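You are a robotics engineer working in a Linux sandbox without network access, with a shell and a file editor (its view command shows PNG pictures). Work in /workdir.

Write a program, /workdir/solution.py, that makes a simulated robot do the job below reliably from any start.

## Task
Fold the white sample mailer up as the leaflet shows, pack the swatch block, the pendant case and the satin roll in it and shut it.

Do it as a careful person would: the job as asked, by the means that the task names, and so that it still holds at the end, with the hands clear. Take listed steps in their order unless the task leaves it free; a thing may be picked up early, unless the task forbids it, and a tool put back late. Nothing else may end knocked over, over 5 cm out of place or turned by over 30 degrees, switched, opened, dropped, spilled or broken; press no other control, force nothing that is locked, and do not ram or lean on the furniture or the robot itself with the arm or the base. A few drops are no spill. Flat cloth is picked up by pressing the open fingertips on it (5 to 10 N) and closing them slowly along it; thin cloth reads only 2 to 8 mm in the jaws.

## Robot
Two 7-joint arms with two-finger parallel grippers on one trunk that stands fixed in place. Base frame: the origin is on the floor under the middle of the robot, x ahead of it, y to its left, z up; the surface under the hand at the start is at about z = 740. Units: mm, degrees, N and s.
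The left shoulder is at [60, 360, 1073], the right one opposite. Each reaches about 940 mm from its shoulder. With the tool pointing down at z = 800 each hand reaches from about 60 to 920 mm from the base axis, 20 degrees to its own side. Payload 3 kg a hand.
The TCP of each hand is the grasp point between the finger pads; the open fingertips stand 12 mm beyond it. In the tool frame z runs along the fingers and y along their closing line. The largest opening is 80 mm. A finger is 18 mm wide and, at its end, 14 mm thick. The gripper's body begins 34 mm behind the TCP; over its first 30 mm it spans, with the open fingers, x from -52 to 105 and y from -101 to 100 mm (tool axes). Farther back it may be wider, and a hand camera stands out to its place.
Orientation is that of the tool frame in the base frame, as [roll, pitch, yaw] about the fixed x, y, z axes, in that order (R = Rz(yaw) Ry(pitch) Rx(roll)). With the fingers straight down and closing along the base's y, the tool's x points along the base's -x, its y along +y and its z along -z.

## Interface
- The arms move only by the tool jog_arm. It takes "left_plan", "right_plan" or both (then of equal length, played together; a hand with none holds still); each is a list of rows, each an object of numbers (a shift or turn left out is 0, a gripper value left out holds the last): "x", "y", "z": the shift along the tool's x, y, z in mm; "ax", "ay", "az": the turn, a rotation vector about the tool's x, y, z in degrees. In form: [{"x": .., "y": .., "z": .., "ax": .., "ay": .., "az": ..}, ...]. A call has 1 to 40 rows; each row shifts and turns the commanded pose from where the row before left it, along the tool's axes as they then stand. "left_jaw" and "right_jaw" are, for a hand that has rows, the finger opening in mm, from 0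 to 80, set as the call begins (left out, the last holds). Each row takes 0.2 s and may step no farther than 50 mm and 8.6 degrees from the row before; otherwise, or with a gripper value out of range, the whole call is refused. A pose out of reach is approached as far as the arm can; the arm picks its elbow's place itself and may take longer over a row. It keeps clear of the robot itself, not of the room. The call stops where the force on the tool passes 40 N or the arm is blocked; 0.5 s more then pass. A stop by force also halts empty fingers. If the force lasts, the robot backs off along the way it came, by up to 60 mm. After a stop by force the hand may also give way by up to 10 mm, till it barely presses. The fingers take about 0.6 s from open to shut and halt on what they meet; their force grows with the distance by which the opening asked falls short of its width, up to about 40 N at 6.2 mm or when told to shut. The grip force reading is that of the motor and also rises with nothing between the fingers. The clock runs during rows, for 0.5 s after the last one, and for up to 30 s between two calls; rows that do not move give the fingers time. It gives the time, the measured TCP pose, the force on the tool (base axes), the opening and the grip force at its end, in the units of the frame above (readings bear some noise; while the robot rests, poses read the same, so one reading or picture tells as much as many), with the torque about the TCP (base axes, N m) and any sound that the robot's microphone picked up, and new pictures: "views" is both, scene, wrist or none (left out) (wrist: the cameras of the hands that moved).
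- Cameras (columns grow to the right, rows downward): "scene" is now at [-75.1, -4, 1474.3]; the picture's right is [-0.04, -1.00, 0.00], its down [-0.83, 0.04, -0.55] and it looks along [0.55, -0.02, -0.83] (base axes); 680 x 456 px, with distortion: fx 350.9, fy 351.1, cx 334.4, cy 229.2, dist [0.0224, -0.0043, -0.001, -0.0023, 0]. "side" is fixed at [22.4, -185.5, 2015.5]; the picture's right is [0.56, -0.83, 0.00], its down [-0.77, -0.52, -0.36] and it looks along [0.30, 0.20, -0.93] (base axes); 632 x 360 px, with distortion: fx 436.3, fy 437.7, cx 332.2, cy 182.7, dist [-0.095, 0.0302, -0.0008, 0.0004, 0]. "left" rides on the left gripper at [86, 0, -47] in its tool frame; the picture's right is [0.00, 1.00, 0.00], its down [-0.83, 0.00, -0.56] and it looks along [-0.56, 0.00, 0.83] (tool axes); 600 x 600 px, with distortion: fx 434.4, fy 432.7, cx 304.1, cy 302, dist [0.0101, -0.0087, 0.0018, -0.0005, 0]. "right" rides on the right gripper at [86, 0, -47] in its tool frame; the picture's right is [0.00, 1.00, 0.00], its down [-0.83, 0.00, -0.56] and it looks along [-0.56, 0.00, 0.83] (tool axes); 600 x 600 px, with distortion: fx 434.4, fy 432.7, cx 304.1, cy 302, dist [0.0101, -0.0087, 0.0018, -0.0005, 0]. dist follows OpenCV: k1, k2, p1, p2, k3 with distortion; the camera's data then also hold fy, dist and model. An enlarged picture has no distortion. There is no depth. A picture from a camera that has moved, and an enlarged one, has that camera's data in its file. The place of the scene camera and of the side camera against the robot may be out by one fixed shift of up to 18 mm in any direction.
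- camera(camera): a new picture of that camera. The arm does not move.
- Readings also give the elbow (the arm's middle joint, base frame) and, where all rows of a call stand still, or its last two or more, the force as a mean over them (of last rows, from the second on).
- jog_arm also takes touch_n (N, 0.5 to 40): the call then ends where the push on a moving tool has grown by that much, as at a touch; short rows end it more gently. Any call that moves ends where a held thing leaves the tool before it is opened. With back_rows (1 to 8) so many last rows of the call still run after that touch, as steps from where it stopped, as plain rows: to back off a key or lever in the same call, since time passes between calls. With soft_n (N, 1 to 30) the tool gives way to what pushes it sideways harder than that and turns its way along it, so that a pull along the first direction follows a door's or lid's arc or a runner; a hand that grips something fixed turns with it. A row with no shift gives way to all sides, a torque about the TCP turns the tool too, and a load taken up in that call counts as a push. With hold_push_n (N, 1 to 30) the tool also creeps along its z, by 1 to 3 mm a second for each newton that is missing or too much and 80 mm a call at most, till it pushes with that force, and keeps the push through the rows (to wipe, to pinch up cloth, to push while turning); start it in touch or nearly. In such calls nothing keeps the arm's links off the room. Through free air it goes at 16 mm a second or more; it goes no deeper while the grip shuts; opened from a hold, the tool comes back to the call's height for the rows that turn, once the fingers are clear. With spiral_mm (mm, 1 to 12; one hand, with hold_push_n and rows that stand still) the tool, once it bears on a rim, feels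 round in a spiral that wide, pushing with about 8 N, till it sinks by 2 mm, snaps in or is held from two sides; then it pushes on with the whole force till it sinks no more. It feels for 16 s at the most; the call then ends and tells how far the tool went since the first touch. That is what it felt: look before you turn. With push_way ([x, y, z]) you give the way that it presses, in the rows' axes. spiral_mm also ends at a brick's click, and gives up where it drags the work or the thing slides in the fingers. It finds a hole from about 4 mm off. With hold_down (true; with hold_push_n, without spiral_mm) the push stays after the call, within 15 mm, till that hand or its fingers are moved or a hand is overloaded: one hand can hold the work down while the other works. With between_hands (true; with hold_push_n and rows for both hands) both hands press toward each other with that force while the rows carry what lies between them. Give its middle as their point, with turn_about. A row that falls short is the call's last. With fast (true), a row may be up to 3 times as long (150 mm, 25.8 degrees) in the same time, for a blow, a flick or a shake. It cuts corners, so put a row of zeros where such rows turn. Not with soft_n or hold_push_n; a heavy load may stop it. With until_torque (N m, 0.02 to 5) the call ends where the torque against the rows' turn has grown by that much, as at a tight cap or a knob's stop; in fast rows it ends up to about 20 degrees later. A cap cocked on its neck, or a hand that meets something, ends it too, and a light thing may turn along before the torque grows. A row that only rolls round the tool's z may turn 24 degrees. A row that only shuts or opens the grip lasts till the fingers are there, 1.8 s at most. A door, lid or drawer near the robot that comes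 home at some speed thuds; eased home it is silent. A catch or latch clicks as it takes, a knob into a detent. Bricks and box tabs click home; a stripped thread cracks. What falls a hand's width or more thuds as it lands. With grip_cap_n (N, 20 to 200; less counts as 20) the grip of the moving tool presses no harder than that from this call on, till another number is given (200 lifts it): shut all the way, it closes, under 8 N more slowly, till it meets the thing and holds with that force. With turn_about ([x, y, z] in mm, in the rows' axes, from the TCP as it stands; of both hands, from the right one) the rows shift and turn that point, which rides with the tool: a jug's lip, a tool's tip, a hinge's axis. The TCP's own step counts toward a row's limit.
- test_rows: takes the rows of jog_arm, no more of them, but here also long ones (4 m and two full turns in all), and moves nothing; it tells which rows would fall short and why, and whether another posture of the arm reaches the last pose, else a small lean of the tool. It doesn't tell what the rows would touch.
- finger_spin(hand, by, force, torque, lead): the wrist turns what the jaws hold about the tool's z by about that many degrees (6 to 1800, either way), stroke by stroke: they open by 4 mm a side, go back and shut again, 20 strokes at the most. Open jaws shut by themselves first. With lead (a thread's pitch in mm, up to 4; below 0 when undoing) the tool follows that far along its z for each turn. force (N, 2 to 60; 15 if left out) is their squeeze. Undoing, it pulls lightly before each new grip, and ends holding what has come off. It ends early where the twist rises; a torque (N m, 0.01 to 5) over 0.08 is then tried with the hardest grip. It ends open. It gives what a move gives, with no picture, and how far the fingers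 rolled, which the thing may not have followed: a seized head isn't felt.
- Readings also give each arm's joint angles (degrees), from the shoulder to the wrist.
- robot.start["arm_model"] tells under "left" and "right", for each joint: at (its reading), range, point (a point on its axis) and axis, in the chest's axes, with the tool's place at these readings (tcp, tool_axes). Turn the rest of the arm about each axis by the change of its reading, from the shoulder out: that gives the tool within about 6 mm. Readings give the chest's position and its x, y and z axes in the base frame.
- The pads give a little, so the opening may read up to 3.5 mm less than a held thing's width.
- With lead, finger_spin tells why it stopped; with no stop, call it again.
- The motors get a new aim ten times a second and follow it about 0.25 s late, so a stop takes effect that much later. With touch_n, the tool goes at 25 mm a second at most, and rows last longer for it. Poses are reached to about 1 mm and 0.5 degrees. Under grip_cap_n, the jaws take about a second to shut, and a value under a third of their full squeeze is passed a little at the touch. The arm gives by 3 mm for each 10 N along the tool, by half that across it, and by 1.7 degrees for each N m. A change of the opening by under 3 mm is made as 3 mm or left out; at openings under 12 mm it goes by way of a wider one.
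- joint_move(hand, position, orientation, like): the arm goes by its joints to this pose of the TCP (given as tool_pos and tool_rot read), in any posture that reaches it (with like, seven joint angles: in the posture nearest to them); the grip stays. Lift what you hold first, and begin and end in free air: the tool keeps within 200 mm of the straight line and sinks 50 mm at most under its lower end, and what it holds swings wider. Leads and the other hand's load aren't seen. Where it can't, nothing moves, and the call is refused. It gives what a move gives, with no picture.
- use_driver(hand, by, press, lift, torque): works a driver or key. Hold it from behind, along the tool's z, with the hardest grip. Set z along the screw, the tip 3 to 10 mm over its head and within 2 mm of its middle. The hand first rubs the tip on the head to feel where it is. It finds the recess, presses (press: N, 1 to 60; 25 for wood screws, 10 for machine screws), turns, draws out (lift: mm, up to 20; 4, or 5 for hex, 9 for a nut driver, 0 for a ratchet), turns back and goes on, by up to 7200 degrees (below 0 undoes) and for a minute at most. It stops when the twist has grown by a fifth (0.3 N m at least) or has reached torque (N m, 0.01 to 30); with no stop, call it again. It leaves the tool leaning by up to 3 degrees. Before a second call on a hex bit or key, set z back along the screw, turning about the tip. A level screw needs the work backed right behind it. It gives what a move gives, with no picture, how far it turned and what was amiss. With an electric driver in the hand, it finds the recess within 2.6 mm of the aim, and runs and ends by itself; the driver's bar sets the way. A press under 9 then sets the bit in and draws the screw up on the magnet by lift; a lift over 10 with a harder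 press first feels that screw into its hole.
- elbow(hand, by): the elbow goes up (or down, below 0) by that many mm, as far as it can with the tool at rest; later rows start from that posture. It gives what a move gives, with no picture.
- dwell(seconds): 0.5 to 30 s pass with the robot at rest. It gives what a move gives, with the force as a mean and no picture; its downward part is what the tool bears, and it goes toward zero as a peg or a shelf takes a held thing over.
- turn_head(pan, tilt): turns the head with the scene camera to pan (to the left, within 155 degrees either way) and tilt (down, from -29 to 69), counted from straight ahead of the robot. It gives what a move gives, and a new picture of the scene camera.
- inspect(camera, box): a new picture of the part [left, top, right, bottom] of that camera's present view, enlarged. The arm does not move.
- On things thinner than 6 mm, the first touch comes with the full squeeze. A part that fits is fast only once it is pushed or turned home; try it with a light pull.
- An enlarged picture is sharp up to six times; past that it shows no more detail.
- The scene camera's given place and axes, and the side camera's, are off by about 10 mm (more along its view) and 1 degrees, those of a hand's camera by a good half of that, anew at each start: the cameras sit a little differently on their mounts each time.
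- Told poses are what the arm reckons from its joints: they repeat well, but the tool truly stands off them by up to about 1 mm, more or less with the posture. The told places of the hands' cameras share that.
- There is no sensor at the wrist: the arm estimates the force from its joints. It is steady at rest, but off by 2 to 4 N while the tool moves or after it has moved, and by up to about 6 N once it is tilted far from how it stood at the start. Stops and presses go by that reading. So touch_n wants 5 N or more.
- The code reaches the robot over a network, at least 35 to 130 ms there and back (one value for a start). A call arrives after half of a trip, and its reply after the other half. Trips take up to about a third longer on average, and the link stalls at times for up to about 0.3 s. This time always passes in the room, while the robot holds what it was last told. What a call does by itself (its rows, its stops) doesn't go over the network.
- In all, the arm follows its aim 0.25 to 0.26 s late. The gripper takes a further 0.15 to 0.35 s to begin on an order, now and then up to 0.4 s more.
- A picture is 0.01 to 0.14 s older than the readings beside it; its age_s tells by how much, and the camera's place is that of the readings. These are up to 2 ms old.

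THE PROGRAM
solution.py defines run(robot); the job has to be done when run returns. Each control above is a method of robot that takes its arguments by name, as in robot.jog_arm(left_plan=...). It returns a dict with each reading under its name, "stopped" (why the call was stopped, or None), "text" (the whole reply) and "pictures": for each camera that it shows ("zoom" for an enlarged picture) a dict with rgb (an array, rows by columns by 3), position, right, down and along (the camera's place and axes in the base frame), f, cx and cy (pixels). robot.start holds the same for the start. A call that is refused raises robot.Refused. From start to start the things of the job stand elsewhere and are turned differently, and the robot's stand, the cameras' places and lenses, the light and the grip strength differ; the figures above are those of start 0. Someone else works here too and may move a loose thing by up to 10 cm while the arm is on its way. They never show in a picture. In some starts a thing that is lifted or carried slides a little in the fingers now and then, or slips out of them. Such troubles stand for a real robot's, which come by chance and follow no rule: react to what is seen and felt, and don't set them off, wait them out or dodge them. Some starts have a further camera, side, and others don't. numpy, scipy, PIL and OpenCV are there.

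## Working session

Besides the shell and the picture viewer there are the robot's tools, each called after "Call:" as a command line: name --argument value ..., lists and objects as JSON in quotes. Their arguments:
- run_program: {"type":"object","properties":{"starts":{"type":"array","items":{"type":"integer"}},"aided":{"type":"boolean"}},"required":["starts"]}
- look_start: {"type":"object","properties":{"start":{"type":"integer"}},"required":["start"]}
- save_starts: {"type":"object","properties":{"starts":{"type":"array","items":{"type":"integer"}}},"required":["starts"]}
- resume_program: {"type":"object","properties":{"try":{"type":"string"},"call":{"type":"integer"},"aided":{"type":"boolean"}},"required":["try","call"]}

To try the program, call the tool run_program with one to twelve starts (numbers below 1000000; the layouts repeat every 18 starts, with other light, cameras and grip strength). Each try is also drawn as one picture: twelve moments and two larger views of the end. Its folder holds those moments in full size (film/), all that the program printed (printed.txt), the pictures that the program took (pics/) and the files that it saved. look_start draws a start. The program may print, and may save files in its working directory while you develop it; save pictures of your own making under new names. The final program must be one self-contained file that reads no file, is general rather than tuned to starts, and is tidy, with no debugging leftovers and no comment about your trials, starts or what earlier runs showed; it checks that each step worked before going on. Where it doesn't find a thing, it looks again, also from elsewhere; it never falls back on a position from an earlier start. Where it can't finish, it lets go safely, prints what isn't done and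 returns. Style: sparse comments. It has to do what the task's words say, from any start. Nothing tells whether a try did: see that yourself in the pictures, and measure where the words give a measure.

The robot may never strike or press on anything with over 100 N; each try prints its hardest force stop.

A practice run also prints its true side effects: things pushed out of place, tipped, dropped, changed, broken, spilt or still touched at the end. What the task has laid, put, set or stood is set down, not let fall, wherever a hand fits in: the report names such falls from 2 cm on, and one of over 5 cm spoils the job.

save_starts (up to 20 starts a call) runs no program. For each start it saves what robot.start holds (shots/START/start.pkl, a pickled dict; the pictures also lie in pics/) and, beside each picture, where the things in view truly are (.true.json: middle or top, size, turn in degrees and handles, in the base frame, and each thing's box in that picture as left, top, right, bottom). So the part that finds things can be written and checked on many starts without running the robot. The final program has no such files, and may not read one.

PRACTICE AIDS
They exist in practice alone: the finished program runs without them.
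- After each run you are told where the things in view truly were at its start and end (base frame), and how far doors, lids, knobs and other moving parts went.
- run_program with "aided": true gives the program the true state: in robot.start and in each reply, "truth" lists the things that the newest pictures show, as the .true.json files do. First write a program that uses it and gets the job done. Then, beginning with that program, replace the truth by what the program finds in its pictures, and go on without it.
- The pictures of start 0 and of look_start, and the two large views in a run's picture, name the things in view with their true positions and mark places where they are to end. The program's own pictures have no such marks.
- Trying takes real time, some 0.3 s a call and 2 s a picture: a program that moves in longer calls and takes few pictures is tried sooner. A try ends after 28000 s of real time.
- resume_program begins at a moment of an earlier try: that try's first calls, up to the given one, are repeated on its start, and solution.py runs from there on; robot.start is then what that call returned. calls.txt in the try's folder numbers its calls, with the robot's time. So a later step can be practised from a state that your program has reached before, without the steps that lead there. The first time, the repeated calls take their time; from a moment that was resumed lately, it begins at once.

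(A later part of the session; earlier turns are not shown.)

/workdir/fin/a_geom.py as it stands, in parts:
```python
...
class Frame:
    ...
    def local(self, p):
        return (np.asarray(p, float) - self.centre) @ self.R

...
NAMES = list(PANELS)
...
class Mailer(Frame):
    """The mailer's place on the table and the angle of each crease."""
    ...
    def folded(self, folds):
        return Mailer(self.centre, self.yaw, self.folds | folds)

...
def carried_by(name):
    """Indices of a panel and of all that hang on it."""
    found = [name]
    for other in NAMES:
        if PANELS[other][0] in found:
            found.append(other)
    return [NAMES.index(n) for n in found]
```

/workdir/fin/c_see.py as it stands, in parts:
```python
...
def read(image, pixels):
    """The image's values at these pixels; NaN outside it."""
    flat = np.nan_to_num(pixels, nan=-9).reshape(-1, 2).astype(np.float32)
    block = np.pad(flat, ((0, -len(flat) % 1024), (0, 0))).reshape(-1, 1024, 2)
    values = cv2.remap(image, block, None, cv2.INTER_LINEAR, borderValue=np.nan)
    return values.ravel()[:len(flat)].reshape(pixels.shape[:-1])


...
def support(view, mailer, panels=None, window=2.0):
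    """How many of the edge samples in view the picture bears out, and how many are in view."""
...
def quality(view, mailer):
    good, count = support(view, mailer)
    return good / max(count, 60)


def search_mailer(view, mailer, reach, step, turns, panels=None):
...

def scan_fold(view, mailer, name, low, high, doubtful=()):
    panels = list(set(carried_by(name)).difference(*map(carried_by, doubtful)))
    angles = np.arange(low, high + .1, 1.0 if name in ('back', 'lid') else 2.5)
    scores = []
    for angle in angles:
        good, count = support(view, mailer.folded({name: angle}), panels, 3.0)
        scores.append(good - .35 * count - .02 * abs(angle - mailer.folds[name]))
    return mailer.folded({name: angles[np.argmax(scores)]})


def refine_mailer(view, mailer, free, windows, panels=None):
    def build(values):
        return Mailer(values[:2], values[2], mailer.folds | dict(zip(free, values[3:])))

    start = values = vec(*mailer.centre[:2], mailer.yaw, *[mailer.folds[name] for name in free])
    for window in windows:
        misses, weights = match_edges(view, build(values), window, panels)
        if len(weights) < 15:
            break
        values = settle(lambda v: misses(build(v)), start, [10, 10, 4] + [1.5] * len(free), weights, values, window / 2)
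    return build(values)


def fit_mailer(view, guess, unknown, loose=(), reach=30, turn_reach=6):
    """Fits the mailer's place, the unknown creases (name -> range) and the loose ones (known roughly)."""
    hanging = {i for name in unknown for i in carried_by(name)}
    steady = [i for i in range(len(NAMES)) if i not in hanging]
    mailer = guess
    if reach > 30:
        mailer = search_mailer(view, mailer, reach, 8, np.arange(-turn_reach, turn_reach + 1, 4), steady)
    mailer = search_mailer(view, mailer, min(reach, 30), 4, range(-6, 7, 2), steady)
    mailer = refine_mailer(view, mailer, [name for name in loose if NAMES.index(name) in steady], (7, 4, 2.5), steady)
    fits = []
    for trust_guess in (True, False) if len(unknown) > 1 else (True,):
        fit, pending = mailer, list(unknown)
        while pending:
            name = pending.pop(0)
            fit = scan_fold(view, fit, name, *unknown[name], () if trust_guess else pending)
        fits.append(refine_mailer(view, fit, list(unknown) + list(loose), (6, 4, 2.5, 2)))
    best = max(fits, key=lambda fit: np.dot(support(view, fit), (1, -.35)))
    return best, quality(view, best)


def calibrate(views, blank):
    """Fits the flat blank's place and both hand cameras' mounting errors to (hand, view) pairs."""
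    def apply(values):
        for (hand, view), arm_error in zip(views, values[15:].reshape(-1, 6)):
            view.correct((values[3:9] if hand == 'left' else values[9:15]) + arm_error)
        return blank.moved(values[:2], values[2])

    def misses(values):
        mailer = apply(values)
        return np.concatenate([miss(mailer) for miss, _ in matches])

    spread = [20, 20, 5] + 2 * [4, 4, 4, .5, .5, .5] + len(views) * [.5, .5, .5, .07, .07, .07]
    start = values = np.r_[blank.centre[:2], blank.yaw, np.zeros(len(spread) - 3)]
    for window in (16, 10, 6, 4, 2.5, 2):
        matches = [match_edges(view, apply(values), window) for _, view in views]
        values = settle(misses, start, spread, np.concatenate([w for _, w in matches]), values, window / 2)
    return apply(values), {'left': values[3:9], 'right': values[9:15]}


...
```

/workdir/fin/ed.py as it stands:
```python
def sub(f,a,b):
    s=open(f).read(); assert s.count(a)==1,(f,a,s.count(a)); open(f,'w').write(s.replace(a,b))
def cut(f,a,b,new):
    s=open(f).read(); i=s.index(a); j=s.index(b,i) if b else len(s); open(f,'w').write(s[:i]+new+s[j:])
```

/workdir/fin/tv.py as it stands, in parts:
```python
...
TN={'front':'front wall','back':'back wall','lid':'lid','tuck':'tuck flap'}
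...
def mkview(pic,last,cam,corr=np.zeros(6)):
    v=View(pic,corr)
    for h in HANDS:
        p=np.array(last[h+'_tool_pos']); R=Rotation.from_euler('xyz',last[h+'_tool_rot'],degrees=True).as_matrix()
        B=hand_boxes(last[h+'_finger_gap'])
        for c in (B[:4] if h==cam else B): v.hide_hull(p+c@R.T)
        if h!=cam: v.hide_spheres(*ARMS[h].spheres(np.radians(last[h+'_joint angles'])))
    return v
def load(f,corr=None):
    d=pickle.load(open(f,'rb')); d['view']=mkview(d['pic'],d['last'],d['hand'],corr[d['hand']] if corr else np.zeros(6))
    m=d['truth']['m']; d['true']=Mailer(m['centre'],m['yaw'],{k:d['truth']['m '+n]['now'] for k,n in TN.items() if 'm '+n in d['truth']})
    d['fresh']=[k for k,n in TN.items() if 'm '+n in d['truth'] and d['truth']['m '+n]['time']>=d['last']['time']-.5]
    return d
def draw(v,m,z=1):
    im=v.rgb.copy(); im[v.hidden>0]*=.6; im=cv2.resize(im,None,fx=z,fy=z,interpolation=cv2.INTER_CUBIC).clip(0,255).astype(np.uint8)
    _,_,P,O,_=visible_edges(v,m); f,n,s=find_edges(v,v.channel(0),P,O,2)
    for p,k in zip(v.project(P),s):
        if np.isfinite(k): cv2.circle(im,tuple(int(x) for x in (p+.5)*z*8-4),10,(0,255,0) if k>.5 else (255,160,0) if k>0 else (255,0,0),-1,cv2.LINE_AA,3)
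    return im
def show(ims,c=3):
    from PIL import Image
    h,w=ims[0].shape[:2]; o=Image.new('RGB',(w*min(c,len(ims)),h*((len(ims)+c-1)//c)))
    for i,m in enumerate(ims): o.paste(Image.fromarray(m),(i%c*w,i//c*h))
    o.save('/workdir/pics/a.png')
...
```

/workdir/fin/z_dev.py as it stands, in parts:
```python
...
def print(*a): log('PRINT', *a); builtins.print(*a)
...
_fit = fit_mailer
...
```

```bash
cd /workdir; W=170 fin/lg 1
```

```text
== runs/092_start9 445 821.7 s joint_move
407 FIT left q0.56 [475. 199.] -91 mv [-2. 16.] err [1.4 0.3] -0.0 lid 92/41 tuck 90/52 Rt 90/81 Ri 90/98
407 FIT left q0.56 [475. 199.] -91 mv [-2. 16.] err [1.4 0.1] -0.1 lid 92/41 tuck 90/52 Rt 90/81 Ri 90/98
409 > shut
409 > pin_box right
415   < pin_box None ('r', [109.7, 0.8, 52.8], 0.0)
415 > shut_lid left
418 4 |  lid=41.4 tuck=51.8 Rw=95.2 Rt=81.0 Ri=98.1 | m [-1.4 -0.1] ('r', [5.0, -2.0, 19.0], [109.6, 0.9, 52.7], 0.0)
422 2 |  lid=69.0 tuck=99.6 Rw=95.2 Rt=81.0 Ri=98.1 | m [-1.4 -0.1] ('l', [0.0, -4.0, 1.0], [35.1, -56.2, 81.5], 45.8) ('r', [5.0, -0.0, 20.0], [109.9, 1.2, 52.5], 0.0)
423 STOP stopped in row 4 (left hand): the force on the tool passed its limit at 40 N (the readings
423 PRINT Backing out: stopped in row 4 (left hand): the force on the tool passed its limit at 40 N (the readings are from after the stop); the commanded pose is now the 
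426 4 |  lid=66.3 tuck=54.8 Rw=95.2 Rt=80.8 Ri=98.3 | m [-1.5  2.9] ('l', [1.0, -2.0, 1.0], [36.4, -55.9, 78.0], 62.4) ('r', [2.0, 3.0, 5.0], [110.5, 2.3, 53.4], 0.0)
429 4 |  lid=54.2 tuck=54.8 Rw=95.2 Rt=80.8 Ri=98.3 | m [-2.4  1.9] ('l', [1.0, -1.0, 0.0], [35.3, -89.2, 97.7], 62.3) ('r', [2.0, 2.0, 4.0], [110.2, 2.0, 53.1], 0.0)
433 1 |  lid=41.4 tuck=54.8 Rw=95.2 Rt=80.8 Ri=98.3 | m [-2.4  1.9] ('r', [0.0, 2.0, 0.0], [137.4, 1.9, 81.2], 0.0)
440 2 |  lid=41.4 tuck=54.8 Rw=95.2 Rt=80.8 Ri=98.3 | m [-2.4  1.9] ('l', [-2.0, -0.0, -1.0], [-168.5, 0.1, 238.6], 62.3)
441 FIT left q0.53 [477. 200.] -90 mv [-1.  2.] err [1.3 0.1] -0.1 lid 92/41 tuck 90/55 Rt 90/81 Ri 90/98
441 FIT left q0.54 [477. 200.] -90 mv [-1.  2.] err [ 1.3 -0.1] -0.2 lid 92/41 tuck 90/55 Rt 90/81 Ri 90/98
444 1 |  lid=41.4 tuck=54.8 Rw=95.2 Rt=80.8 | m [-1.3  0.1]
```

```bash
cd /workdir/fin; cat >> tv.py <<'E'
def ld(f):
    d=pickle.load(open(f,'rb')); c=d['state']['corr'].get(d['hand']); d['view']=mkview(d['pic'],d['last'],d['hand'],np.array(c) if c else np.zeros(6))
    m=d['truth'].get('m'); d['true']=m and Mailer(m['centre'],m['yaw'],(d['guess'][2] if 'guess' in d else {})|{k:d['truth']['m '+n]['now'] for k,n in TN.items() if 'm '+n in d['truth'] and d['truth']['m '+n]['n']>=int(f.split('/')[-1][:3])-3})
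    return d
E
cat > t1.py <<'E'
exec(open('/workdir/fin/tv.py').read())
d=ld('/workdir/runs/092_start9/407_fit.pkl'); v=d['view']; T=d['true']; print(T.folds)
S=T.folded({'lid':90,'tuck':90})
for m in (T,S): print(support(v,m),support(v,m,carried_by('lid')))
f=sorted(glob.glob('/workdir/runs/083_start9/*_fit.pkl'))[-1]; e=ld(f); print(f,e['true'].folds['lid'])
show([draw(v,T),draw(v,S),draw(e['view'],e['true'])])
E
python3 t1.py
```

```text
{'base': 0.0, 'front': 89.4, 'back': 91.1, 'lid': 41.4, 'tuck': 51.8, 'left front ear': 90, 'left back ear': 90, 'left wing': 92.6, 'left outer': 89.5, 'left roof': 90.3, 'left inner': 88.9, 'right front ear': 90, 'right back ear': 90, 'right wing': 95.2, 'right outer': 90, 'right roof': 81.0, 'right inner': 98.1}
(np.float64(145.8385949265679), 207) (np.float64(108.22508079022955), 121)
(np.float64(73.1103759365952), 245) (np.float64(35.01480930273473), 68)
/workdir/runs/083_start9/432_fit.pkl 89.2
```

View /workdir/pics/a.png

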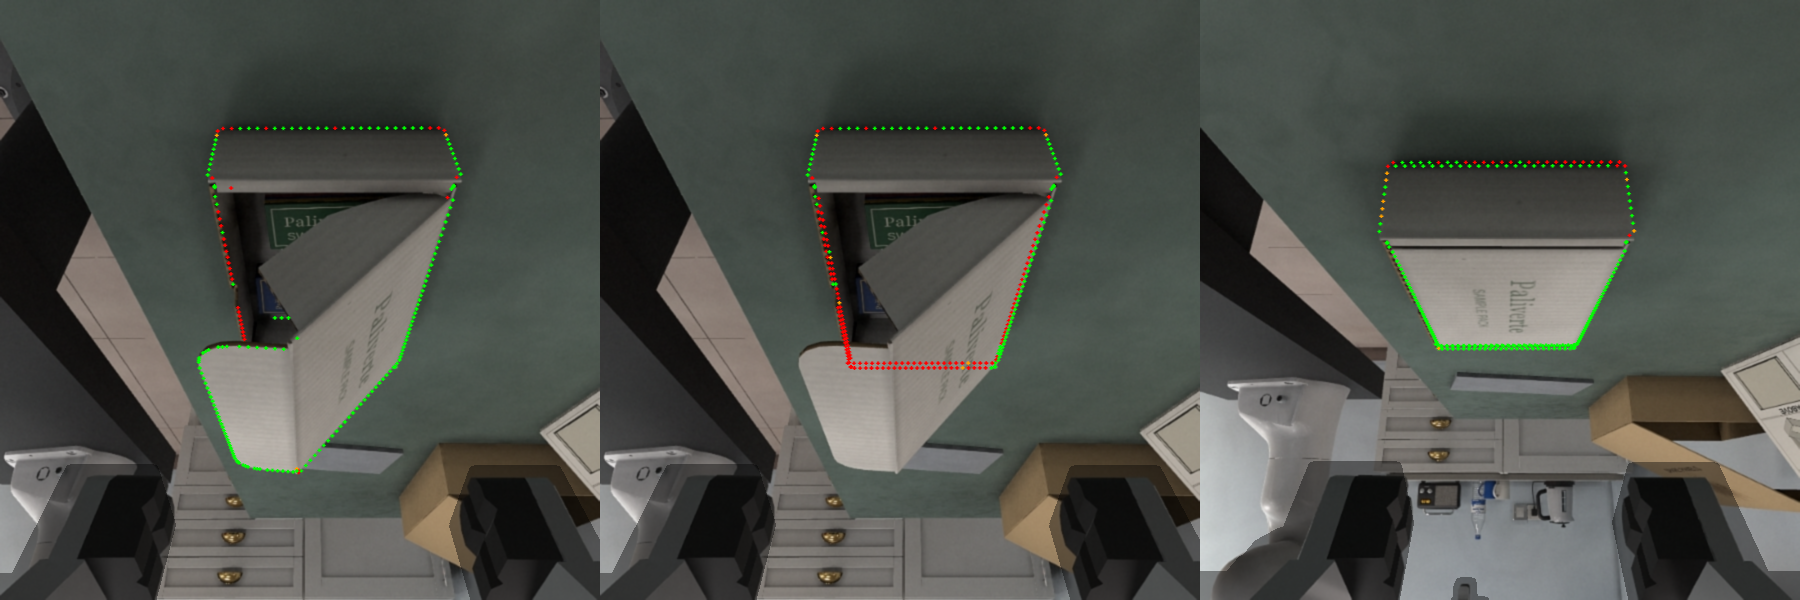

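```bash
cd /workdir/fin; cat > t1.py <<'E'
exec(open('/workdir/fin/tv.py').read())
d=ld('/workdir/runs/092_start9/407_fit.pkl'); v=d['view']; T=d['true']; G=Mailer(*d['guess'])
steady=[i for i in range(len(NAMES)) if i not in carried_by('lid')]
m=search_mailer(v,G,30,4,range(-6,7,2),steady); print(T.local(m.centre),m.yaw-T.yaw)
m=refine_mailer(v,m,[],(7,4,2.5),steady); print(T.local(m.centre),m.yaw-T.yaw,m.folds)
P=list(set(carried_by('lid'))-set(carried_by('tuck')))
for a in (30,38,39,40,41,42,43,44,60,80,86,88,90,92): print(a,np.round(support(v,m.folded({'lid':a}),P,3)),np.round(support(v,T.folded({'lid':a}),P,3)))
E
python3 t1.py
```

```text
[ 1.06 -1.71  0.  ] -0.30439037051478124
[1.47 1.01 0.  ] 0.09703828212565213 {'base': 0.0, 'front': 90, 'back': 90, 'lid': 90, 'tuck': 90, 'left front ear': 90, 'left back ear': 90, 'left wing': 93.42588451664383, 'left outer': 90, 'left roof': 90, 'left inner': 90, 'right front ear': 90, 'right back ear': 90, 'right wing': 94.85001823815058, 'right outer': 90, 'right roof': 90, 'right inner': 90}
30 [3. 6.] [0. 6.]
38 [ 6. 64.] [38. 62.]
39 [ 5. 64.] [41. 63.]
40 [ 6. 64.] [45. 63.]
41 [ 6. 64.] [54. 63.]
42 [ 8. 64.] [59. 63.]
43 [21. 64.] [53. 63.]
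44 [27. 64.] [45. 63.]
60 [14. 67.] [34. 61.]
80 [27. 93.] [34. 62.]
86 [25. 92.] [34. 61.]
88 [25. 90.] [34. 55.]
90 [24. 69.] [34. 38.]
92 [24. 34.] [34. 34.]
```

```bash
cd /workdir/fin; python3 - <<'E'
from ed import *
cut('c_see.py','def scan_fold','def refine_mailer','''def merit(view, mailer, panels=None, window=2.0):
    good, count = support(view, mailer, panels, window)
    return good - .35 * count


def scan_fold(view, mailer, name, limits, known):
    """The mailer with each of the three angles of a crease that the known panels bear out best."""
    panels = [i for i in carried_by(name) if i in known]
    angles = np.arange(limits[0], limits[1] + .1, 1.0 if name in ('back', 'lid') else 2.5)
    scores = np.array([merit(view, mailer.folded({name: angle}), panels, 3.0) for angle in angles])
    scores -= .02 * np.abs(angles - mailer.folds[name])
    peaks = [k for k in np.argsort(-scores) if scores[k] >= scores[max(0, k - 3):k + 4].max()]
    return [mailer.folded({name: angles[k]}) for k in peaks[:3]]


''')
cut('c_see.py','def fit_mailer','def calibrate','''def fit_mailer(view, guess, unknown, loose=(), reach=30, turn_reach=6):
    """Fits the mailer's place, the unknown creases (name -> range) and the loose ones (known roughly)."""
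    mailer, steady = guess, panels_without(unknown)
    if reach > 30:
        mailer = search_mailer(view, mailer, reach, 8, np.arange(-turn_reach, turn_reach + 1, 4), steady)
    mailer = search_mailer(view, mailer, min(reach, 30), 4, range(-6, 7, 2), steady)
    mailer = refine_mailer(view, mailer, [name for name in loose if NAMES.index(name) in steady], (7, 4, 2.5), steady)
    # One line of search trusts the guesses for the creases yet to come; the others do without them.
    others, pending = [mailer] * (len(unknown) > 1), list(unknown)
    while pending:
        name = pending.pop(0)
        known = panels_without(pending)
        mailer = scan_fold(view, mailer, name, unknown[name], range(len(NAMES)))[0]
        others = [fit for other in others for fit in scan_fold(view, other, name, unknown[name], known)]
        others = sorted(others, key=lambda fit: -merit(view, fit, known, 3.0))[:3]
    fits = [refine_mailer(view, fit, [*unknown, *loose], (6, 4, 2.5, 2)) for fit in (mailer, *others)]
    best = max(fits, key=lambda fit: merit(view, fit))
    return best, quality(view, best)


''')
sub('a_geom.py','''    return [NAMES.index(n) for n in found]
''','''    return [NAMES.index(n) for n in found]


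def panels_without(creases):
    return sorted(set(range(len(NAMES))).difference(*map(carried_by, creases)))
''')
E
cat > t11.py <<'E'
exec(open('/workdir/fin/tv.py').read())
ims=[]
for f in sum((sorted(glob.glob('/workdir/runs/'+a+'_fit.pkl')) for a in sys.argv[1:]),[]):
    d=ld(f)
    if d['hand']=='scene' or not d['unknown']: continue
    v=d['view']; T=d['true']; G=Mailer(*d['guess']); t=time.time()
    m,q=fit_mailer(v,G,d['unknown'],d['loose'])
    print(f[14:-8],'q%.2f'%q,T.local(m.centre)[:2].round(1),'%.1f'%(m.yaw-T.yaw),' '.join(f"{k} {m.folds[k]:.0f}/{T.folds[k]:.0f}" for k in [*d['unknown'],*d['loose']]),'%.1fs'%(time.time()-t))
    ims.append(draw(v,m))
show(ims[-6:])
E
python3 t11.py '081*/*' '083*/*' '092*/*'
```

```text
081_start2/046 q0.96 [0.9 1. ] 0.1 front 75/77 0.3s
081_start2/099 q0.91 [ 0.4 -1.3] -0.1 back 66/66 lid 1/0 front 75/75 tuck -0/-1 2.0s
081_start2/114 q0.92 [0.6 0.5] 0.2 back 60/60 front 74/77 lid 1/0 tuck -0/-1 0.3s
081_start2/139 q0.91 [0.7 0.5] 0.2 front 67/70 back 58/58 left back ear 88/88 left front ear 87/86 lid 0/0 tuck -3/-3 2.2s
081_start2/159 q0.74 [ 0.9 -0.5] 0.1 lid -33/-33 tuck -3/-1 0.4s
081_start9/048 q0.97 [-1.1  0.3] 0.2 front 75/77 0.3s
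081_start9/101 q0.92 [-0.2  0.7] 0.1 back 72/72 lid 1/-0 front 77/77 tuck 0/-1 2.1s
081_start9/116 q0.95 [-0.9  0.2] 0.1 back 65/65 front 77/77 lid 0/-1 tuck -0/-1 0.3s
081_start9/141 q0.91 [-1.3  0. ] 0.2 front 67/71 back 64/64 left back ear 89/88 left front ear 86/86 lid -1/-1 tuck -2/-1 1.9s
081_start9/161 q0.81 [-0.1 -0.8] 0.4 lid -37/-39 tuck -2/-1 0.4s
081_start9/175 q0.83 [-0.3  0.7] -0.5 right back ear 105/105 right front ear 90/89 lid -35/-39 tuck -2/-2 1.5s
081_start9/220 q0.82 [-1.3 -1.9] -0.3 lid -18/-20 tuck -1/-1 0.4s
081_start9/257 q0.69 [-0.6 -1. ] -0.0 lid -19/-20 tuck -1/-1 0.4s
081_start9/279 q0.69 [-0.6 -0.8] 0.0 lid -19/-20 tuck 0/-1 0.4s
081_start9/301 q0.69 [ 0.3 -0.8] 0.1 lid -19/-20 tuck 0/-1 0.4s
081_start9/322 q0.70 [-0.  -0.2] 0.1 lid -19/-20 tuck -0/-1 0.4s
081_start9/344 q0.69 [-1.4 -0.5] -0.1 lid -19/-20 tuck -1/-1 0.4s
081_start9/372 q0.62 [-1.  -0.7] -0.3 lid -19/-19 left wing 93/93 right wing 95/95 tuck -0/-1 2.6s
081_start9/405 q0.78 [-1.   0.9] -0.1 lid 52/41 tuck 10/52 2.2s
083_start9/423 q0.64 [-1.  -1.5] -0.2 lid 73/89 tuck 91/90 2.2s
083_start9/425 q0.77 [-0.8  1.3] -0.2 lid 89/89 tuck 80/90 2.0s
083_start9/428 q0.78 [ 0.9 -0. ] -0.1 lid 88/89 tuck 70/90 1.9s
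083_start9/432 q0.76 [ 2.3 -0.7] -0.2 lid 89/89 tuck 100/90 1.8s
092_start9/407 q0.77 [ 1.4 -1. ] -0.5 lid 43/41 tuck 51/52 1.9s
092_start9/441 q0.53 [1.3 0.1] -0.1 lid 92/41 tuck 90/55 1.9s
```

```bash
cd /workdir/fin; ls; cat mk; wc -l *.py; cat a_geom.py
```

```text
a_geom.py
b_arm.py
c_see.py
d_item.py
e_rig.py
ed.py
f_fold.py
g_pack.py
h_job.py
lg
mk
t1.py
t10.py
t11.py
t2.py
t3.py
t4.py
t5.py
t6.py
t7.py
t8.py
t9.py
tv.py
x1.py
x_common.py
z_dev.py
#!/usr/bin/env python3
# mk final | mk [last=STEP] [run=DIR at=NAME[:k] first=STEP] [extra=file]
import sys,json,glob,pickle,py_compile
F='/workdir/fin/'; src=''.join(open(f).read() for f in sorted(glob.glob(F+'[a-h]_*.py')))
if sys.argv[1:]!=['final']:
    a=dict(x.split('=') for x in sys.argv[1:]); state=None; call=0; model=None
    if 'run' in a:
        name,_,k=a['at'].partition(':'); d=glob.glob('/workdir/runs/'+a['run']+'*')[0]
        L=[l.split(' ',2) for l in open(d+'/states.txt') if l.split(' ',2)[1]==name][int(k or 0)]
        call=int(L[0]); state=json.loads(L[2]); a.setdefault('first',name if 'extra' not in a else None); print('resume',d.split('/')[-1],call)
        model=pickle.load(open('/workdir/shots/0/start.pkl','rb'))['arm_model']; model=json.loads(json.dumps(model,default=lambda x:x.tolist()))
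    src+=open(F+'z_dev.py').read()+f"\nSTATE={state!r}\nCALL={call}\nMODEL={model!r}\nFIRST={a.get('first')!r}\nLAST={a.get('last')!r}\n"
    if 'extra' in a: src+=open(F+a['extra']).read()
open('/workdir/solution.py','w').write(src); py_compile.compile('/workdir/solution.py',doraise=True)
   253 a_geom.py
    87 b_arm.py
   259 c_see.py
   121 d_item.py
   205 e_rig.py
     4 ed.py
   396 f_fold.py
    73 g_pack.py
   399 h_job.py
     7 t1.py
    11 t10.py
    10 t11.py
    19 t2.py
    24 t3.py
    30 t4.py
    18 t5.py
    20 t6.py
    12 t7.py
    44 t8.py
    23 t9.py
    43 tv.py
    31 x1.py
    17 x_common.py
    81 z_dev.py
  2187 total
"""Folds the white sample mailer, packs the three samples in it and shuts it.

Lengths are in mm and angles in degrees. Most points are given in the mailer's frame:
u toward its right side, v toward its lid, w up from the table.
"""
import math
import re

import cv2
import numpy as np
from scipy.spatial.transform import Rotation

TABLE = 740.0
SAFE = TABLE + 300
U, V, W = np.eye(3)
TIP = (0, 0, 12)
CAMERA = (86, 0, -47)
HANDS = ('left', 'right')
SIDE = {'left': -1, 'right': 1}


class Trouble(Exception):
    """A step did not go as planned."""


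# ---------------------------------------------------------------- geometry

def vec(*values):
    return np.array(values, float)


def unit(v):
    v = np.asarray(v, float)
    return v / np.linalg.norm(v, axis=-1, keepdims=True)


def dot(a, b):
    return (a * b).sum(-1)


def cos(angle):
    return np.cos(np.radians(angle))


def sin(angle):
    return np.sin(np.radians(angle))


def wrap(angle, period=360):
    return (angle + period / 2) % period - period / 2


def turn(axis, angle):
    x, y, z = unit(axis)
    K = np.array([[0, -z, y], [z, 0, -x], [-y, x, 0]])
    a = math.radians(angle)
    return np.eye(3) + math.sin(a) * K + (1 - math.cos(a)) * K @ K


def axes(z, x):
    z = unit(z)
    x = unit(x - z * (x @ z))
    return np.column_stack([x, np.cross(z, x), z])


def down(heading, lean_u=0, lean_v=0):
    """Fingers down with the camera toward the heading; the hand leans toward +u and +v."""
    R = axes(-W, vec(cos(heading), sin(heading), 0))
    lean = math.hypot(lean_u, lean_v)
    return turn((-lean_v, lean_u, 0), lean) @ R if lean > 1e-6 else R


def leaning(heading, lean):
    """Fingers down, the hand leaning toward its camera."""
    return down(heading, lean * cos(heading), lean * sin(heading))


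def mirrored(side, heading, lean_out=0, lean_v=0):
    """Like down for the right side of the mailer, and its mirror image for the left."""
    return down(heading if side > 0 else 180 - heading, side * lean_out, lean_v)


def raised(pose, by):
    return pose[0] + by * W, pose[1]


class Frame:
    """A level frame on the table."""

    def __init__(self, centre, yaw):
        self.centre = vec(centre[0], centre[1], TABLE)
        self.yaw = yaw
        self.R = turn(W, yaw)

    def point(self, p):
        return self.centre + np.asarray(p, float) @ self.R.T

    def local(self, p):
        return (np.asarray(p, float) - self.centre) @ self.R

    def pose(self, p, R, tool_point=TIP):
        """The hand's pose that brings the tool point to p, with orientation R in this frame."""
        R = self.R @ R
        return self.point(p) - R @ np.asarray(tool_point, float), R

    def poser(self, R, tool_point=TIP):
        return lambda u, v, w: self.pose((u, v, w), R, tool_point)

    def bearing(self, p):
        u, v, _ = self.local(p)
        return math.degrees(math.atan2(v, u))


# ---------------------------------------------------------------- the mailer's shape

def rectangle(u0, u1, v0, v1):
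    return [(u0, v0), (u1, v0), (u1, v1), (u0, v1)]


def die_cut():
    """Name -> (parent, point on the crease, crease axis, outline) in the flat blank."""
    ear = [(104.7, 73.6), (167, 73.7), (171.3, 78), (171.3, 106), (146, 118.5), (104.7, 122)]
    wing = [(97.3, 257), (140.5, 241.5), (140.5, 185.5), (133, 168), (125, 153), (118, 141), (111, 133),
            (103, 128), (97.3, 127)]
    tuck = [(92, 263.5), (92, 290), (89.5, 300), (82, 307.5), (72, 310)]
    tuck += [(-u, v) for u, v in tuck[::-1]]
    panels = {
        'base': (None, (0, 0), U, rectangle(-108, 108, -71.5, 71.5)),
        'front': ('base', (0, -71.5), -U, rectangle(-104.7, 104.7, -123.5, -71.5)),
        'back': ('base', (0, 71.5), U, rectangle(-104.7, 104.7, 71.5, 124.3)),
        'lid': ('back', (0, 124.3), U, rectangle(-97.3, 97.3, 124.3, 263.5)),
        'tuck': ('lid', (0, 263.5), U, tuck),
    }
    for side, s in SIDE.items():
        for name, parent, u, outline in (
                ('front ear', 'front', 104.7, np.multiply(ear, (1, -1))),
                ('back ear', 'back', 104.7, ear),
                ('wing', 'lid', 97.3, wing),
                ('outer', 'base', 108, rectangle(108, 161, -72.7, 72.7)),
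                ('roof', side + ' outer', 161, rectangle(161, 168, -69, 69)),
                ('inner', side + ' roof', 168, [(168, -68.6), (218, -65.6), (218, 65.6), (168, 68.6)])):
            panels[side + ' ' + name] = (parent, (s * u, 0), -s * V, np.multiply(outline, (s, 1)))
    return panels


PANELS = die_cut()
NAMES = list(PANELS)


def flat_map():
    """Which panel lies at each half millimetre of the flat blank."""
    image = np.full((1000, 1000), 255, np.uint8)
    for i, name in enumerate(NAMES):
        corners = (np.array(PANELS[name][3], float) + (250, 150)) * 2 * 8
        cv2.fillPoly(image, [corners.round().astype(np.int32)], i, shift=3)
    return image


FLAT_MAP = flat_map()


def panel_at(uv):
    cells = np.clip(np.nan_to_num((uv + (250, 150)) * 2 + .5), 0, 999).astype(int)
    return FLAT_MAP[cells[..., 1], cells[..., 0]]


def along_outline(outline, spacing, margin):
    """Points along a polygon, with their outward normals."""
    corners = np.array(outline, float)
    following = np.roll(corners, -1, 0)
    sense = np.sign((corners[:, 0] * following[:, 1] - corners[:, 1] * following[:, 0]).sum())
    points, normals = [], []
    for a, b in zip(corners, following):
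        length, d = np.linalg.norm(b - a), unit(b - a)
        if length > 2 * margin:
            for t in np.linspace(margin, length - margin, int(length / spacing) + 2):
                points.append(a + t * d)
                normals.append(sense * vec(d[1], -d[0]))
    return np.array(points), np.array(normals)


def edge_samples():
    """Points on the panels' edges: place, outward normal, panel, and whether cut or a slot's rim."""
    rows = []
    for i, name in enumerate(NAMES):
        joined = [j for j, other in enumerate(NAMES) if other == PANELS[name][0] or PANELS[other][0] == name]
        for (u, v), normal in zip(*along_outline(PANELS[name][3], 6, 3)):
            notch = name == 'front' and abs(u) < 14 and v < -120
            tab = abs(u) > 217 and 20 < abs(v) < 56
            if not notch and not tab:
                rows.append((u, v, *normal, i, panel_at(vec(u, v) + 2 * normal) not in joined, False))
    for s in (-1, 1):
        for v in (-48, -41, -34, -27, 27, 34, 41, 48):
            rows += [(s * 98.7, v, s, 0, 0, True, True), (s * 103.3, v, -s, 0, 0, True, True)]
    rows = np.array(rows, float)
    flat = np.zeros((len(rows), 1))
    return (np.hstack([rows[:, :2], flat + 1.5]), np.hstack([rows[:, 2:4], flat]),
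            rows[:, 4].astype(int), rows[:, 5] > 0, rows[:, 6] > 0)


EDGE_POINT, EDGE_NORMAL, EDGE_PANEL, EDGE_CUT, EDGE_SLOT = edge_samples()


class Mailer(Frame):
    """The mailer's place on the table and the angle of each crease."""

    def __init__(self, centre, yaw, folds=None):
        super().__init__(centre, yaw)
        self.folds = dict.fromkeys(NAMES, 0.0) | (folds or {})

    def moved(self, centre, yaw):
        return Mailer(centre, yaw, self.folds)

    def folded(self, folds):
        return Mailer(self.centre, self.yaw, self.folds | folds)

    def panels(self):
        """Rotation and shift that carry each panel from the flat blank into the base frame."""
        places = {None: (self.R, self.centre)}
        for name, (parent, crease, axis, _) in PANELS.items():
            R, t = places[parent]
            fold, crease = turn(axis, self.folds[name]), vec(*crease, 1.5)
            places[name] = R @ fold, R @ (crease - fold @ crease) + t
        return np.array([places[n][0] for n in NAMES]), np.array([places[n][1] for n in NAMES])

    def place(self, panel, points):
        R, t = self.panels()
        return np.einsum('nij,nj->ni', R[panel], points) + t[panel]

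    def first_hit(self, eye, points, own):
        """How far along the way from the eye to each point a panel other than its own is met."""
        rays, nearest = points - eye, np.full(len(points), np.inf)
        for i, (R, t) in enumerate(zip(*self.panels())):
            start, way = (eye - t) @ R, rays @ R
            part = (1.5 - start[2]) / np.where(np.abs(way[:, 2]) < 1e-9, 1e-9, way[:, 2])
            hit = (panel_at(start[:2] + part[:, None] * way[:, :2]) == i) & (own != i) & (part > 0)
            nearest = np.where(hit, np.minimum(nearest, part), nearest)
        return nearest


def carried_by(name):
    """Indices of a panel and of all that hang on it."""
    found = [name]
    for other in NAMES:
        if PANELS[other][0] in found:
            found.append(other)
    return [NAMES.index(n) for n in found]


def panels_without(creases):
    return sorted(set(range(len(NAMES))).difference(*map(carried_by, creases)))
```

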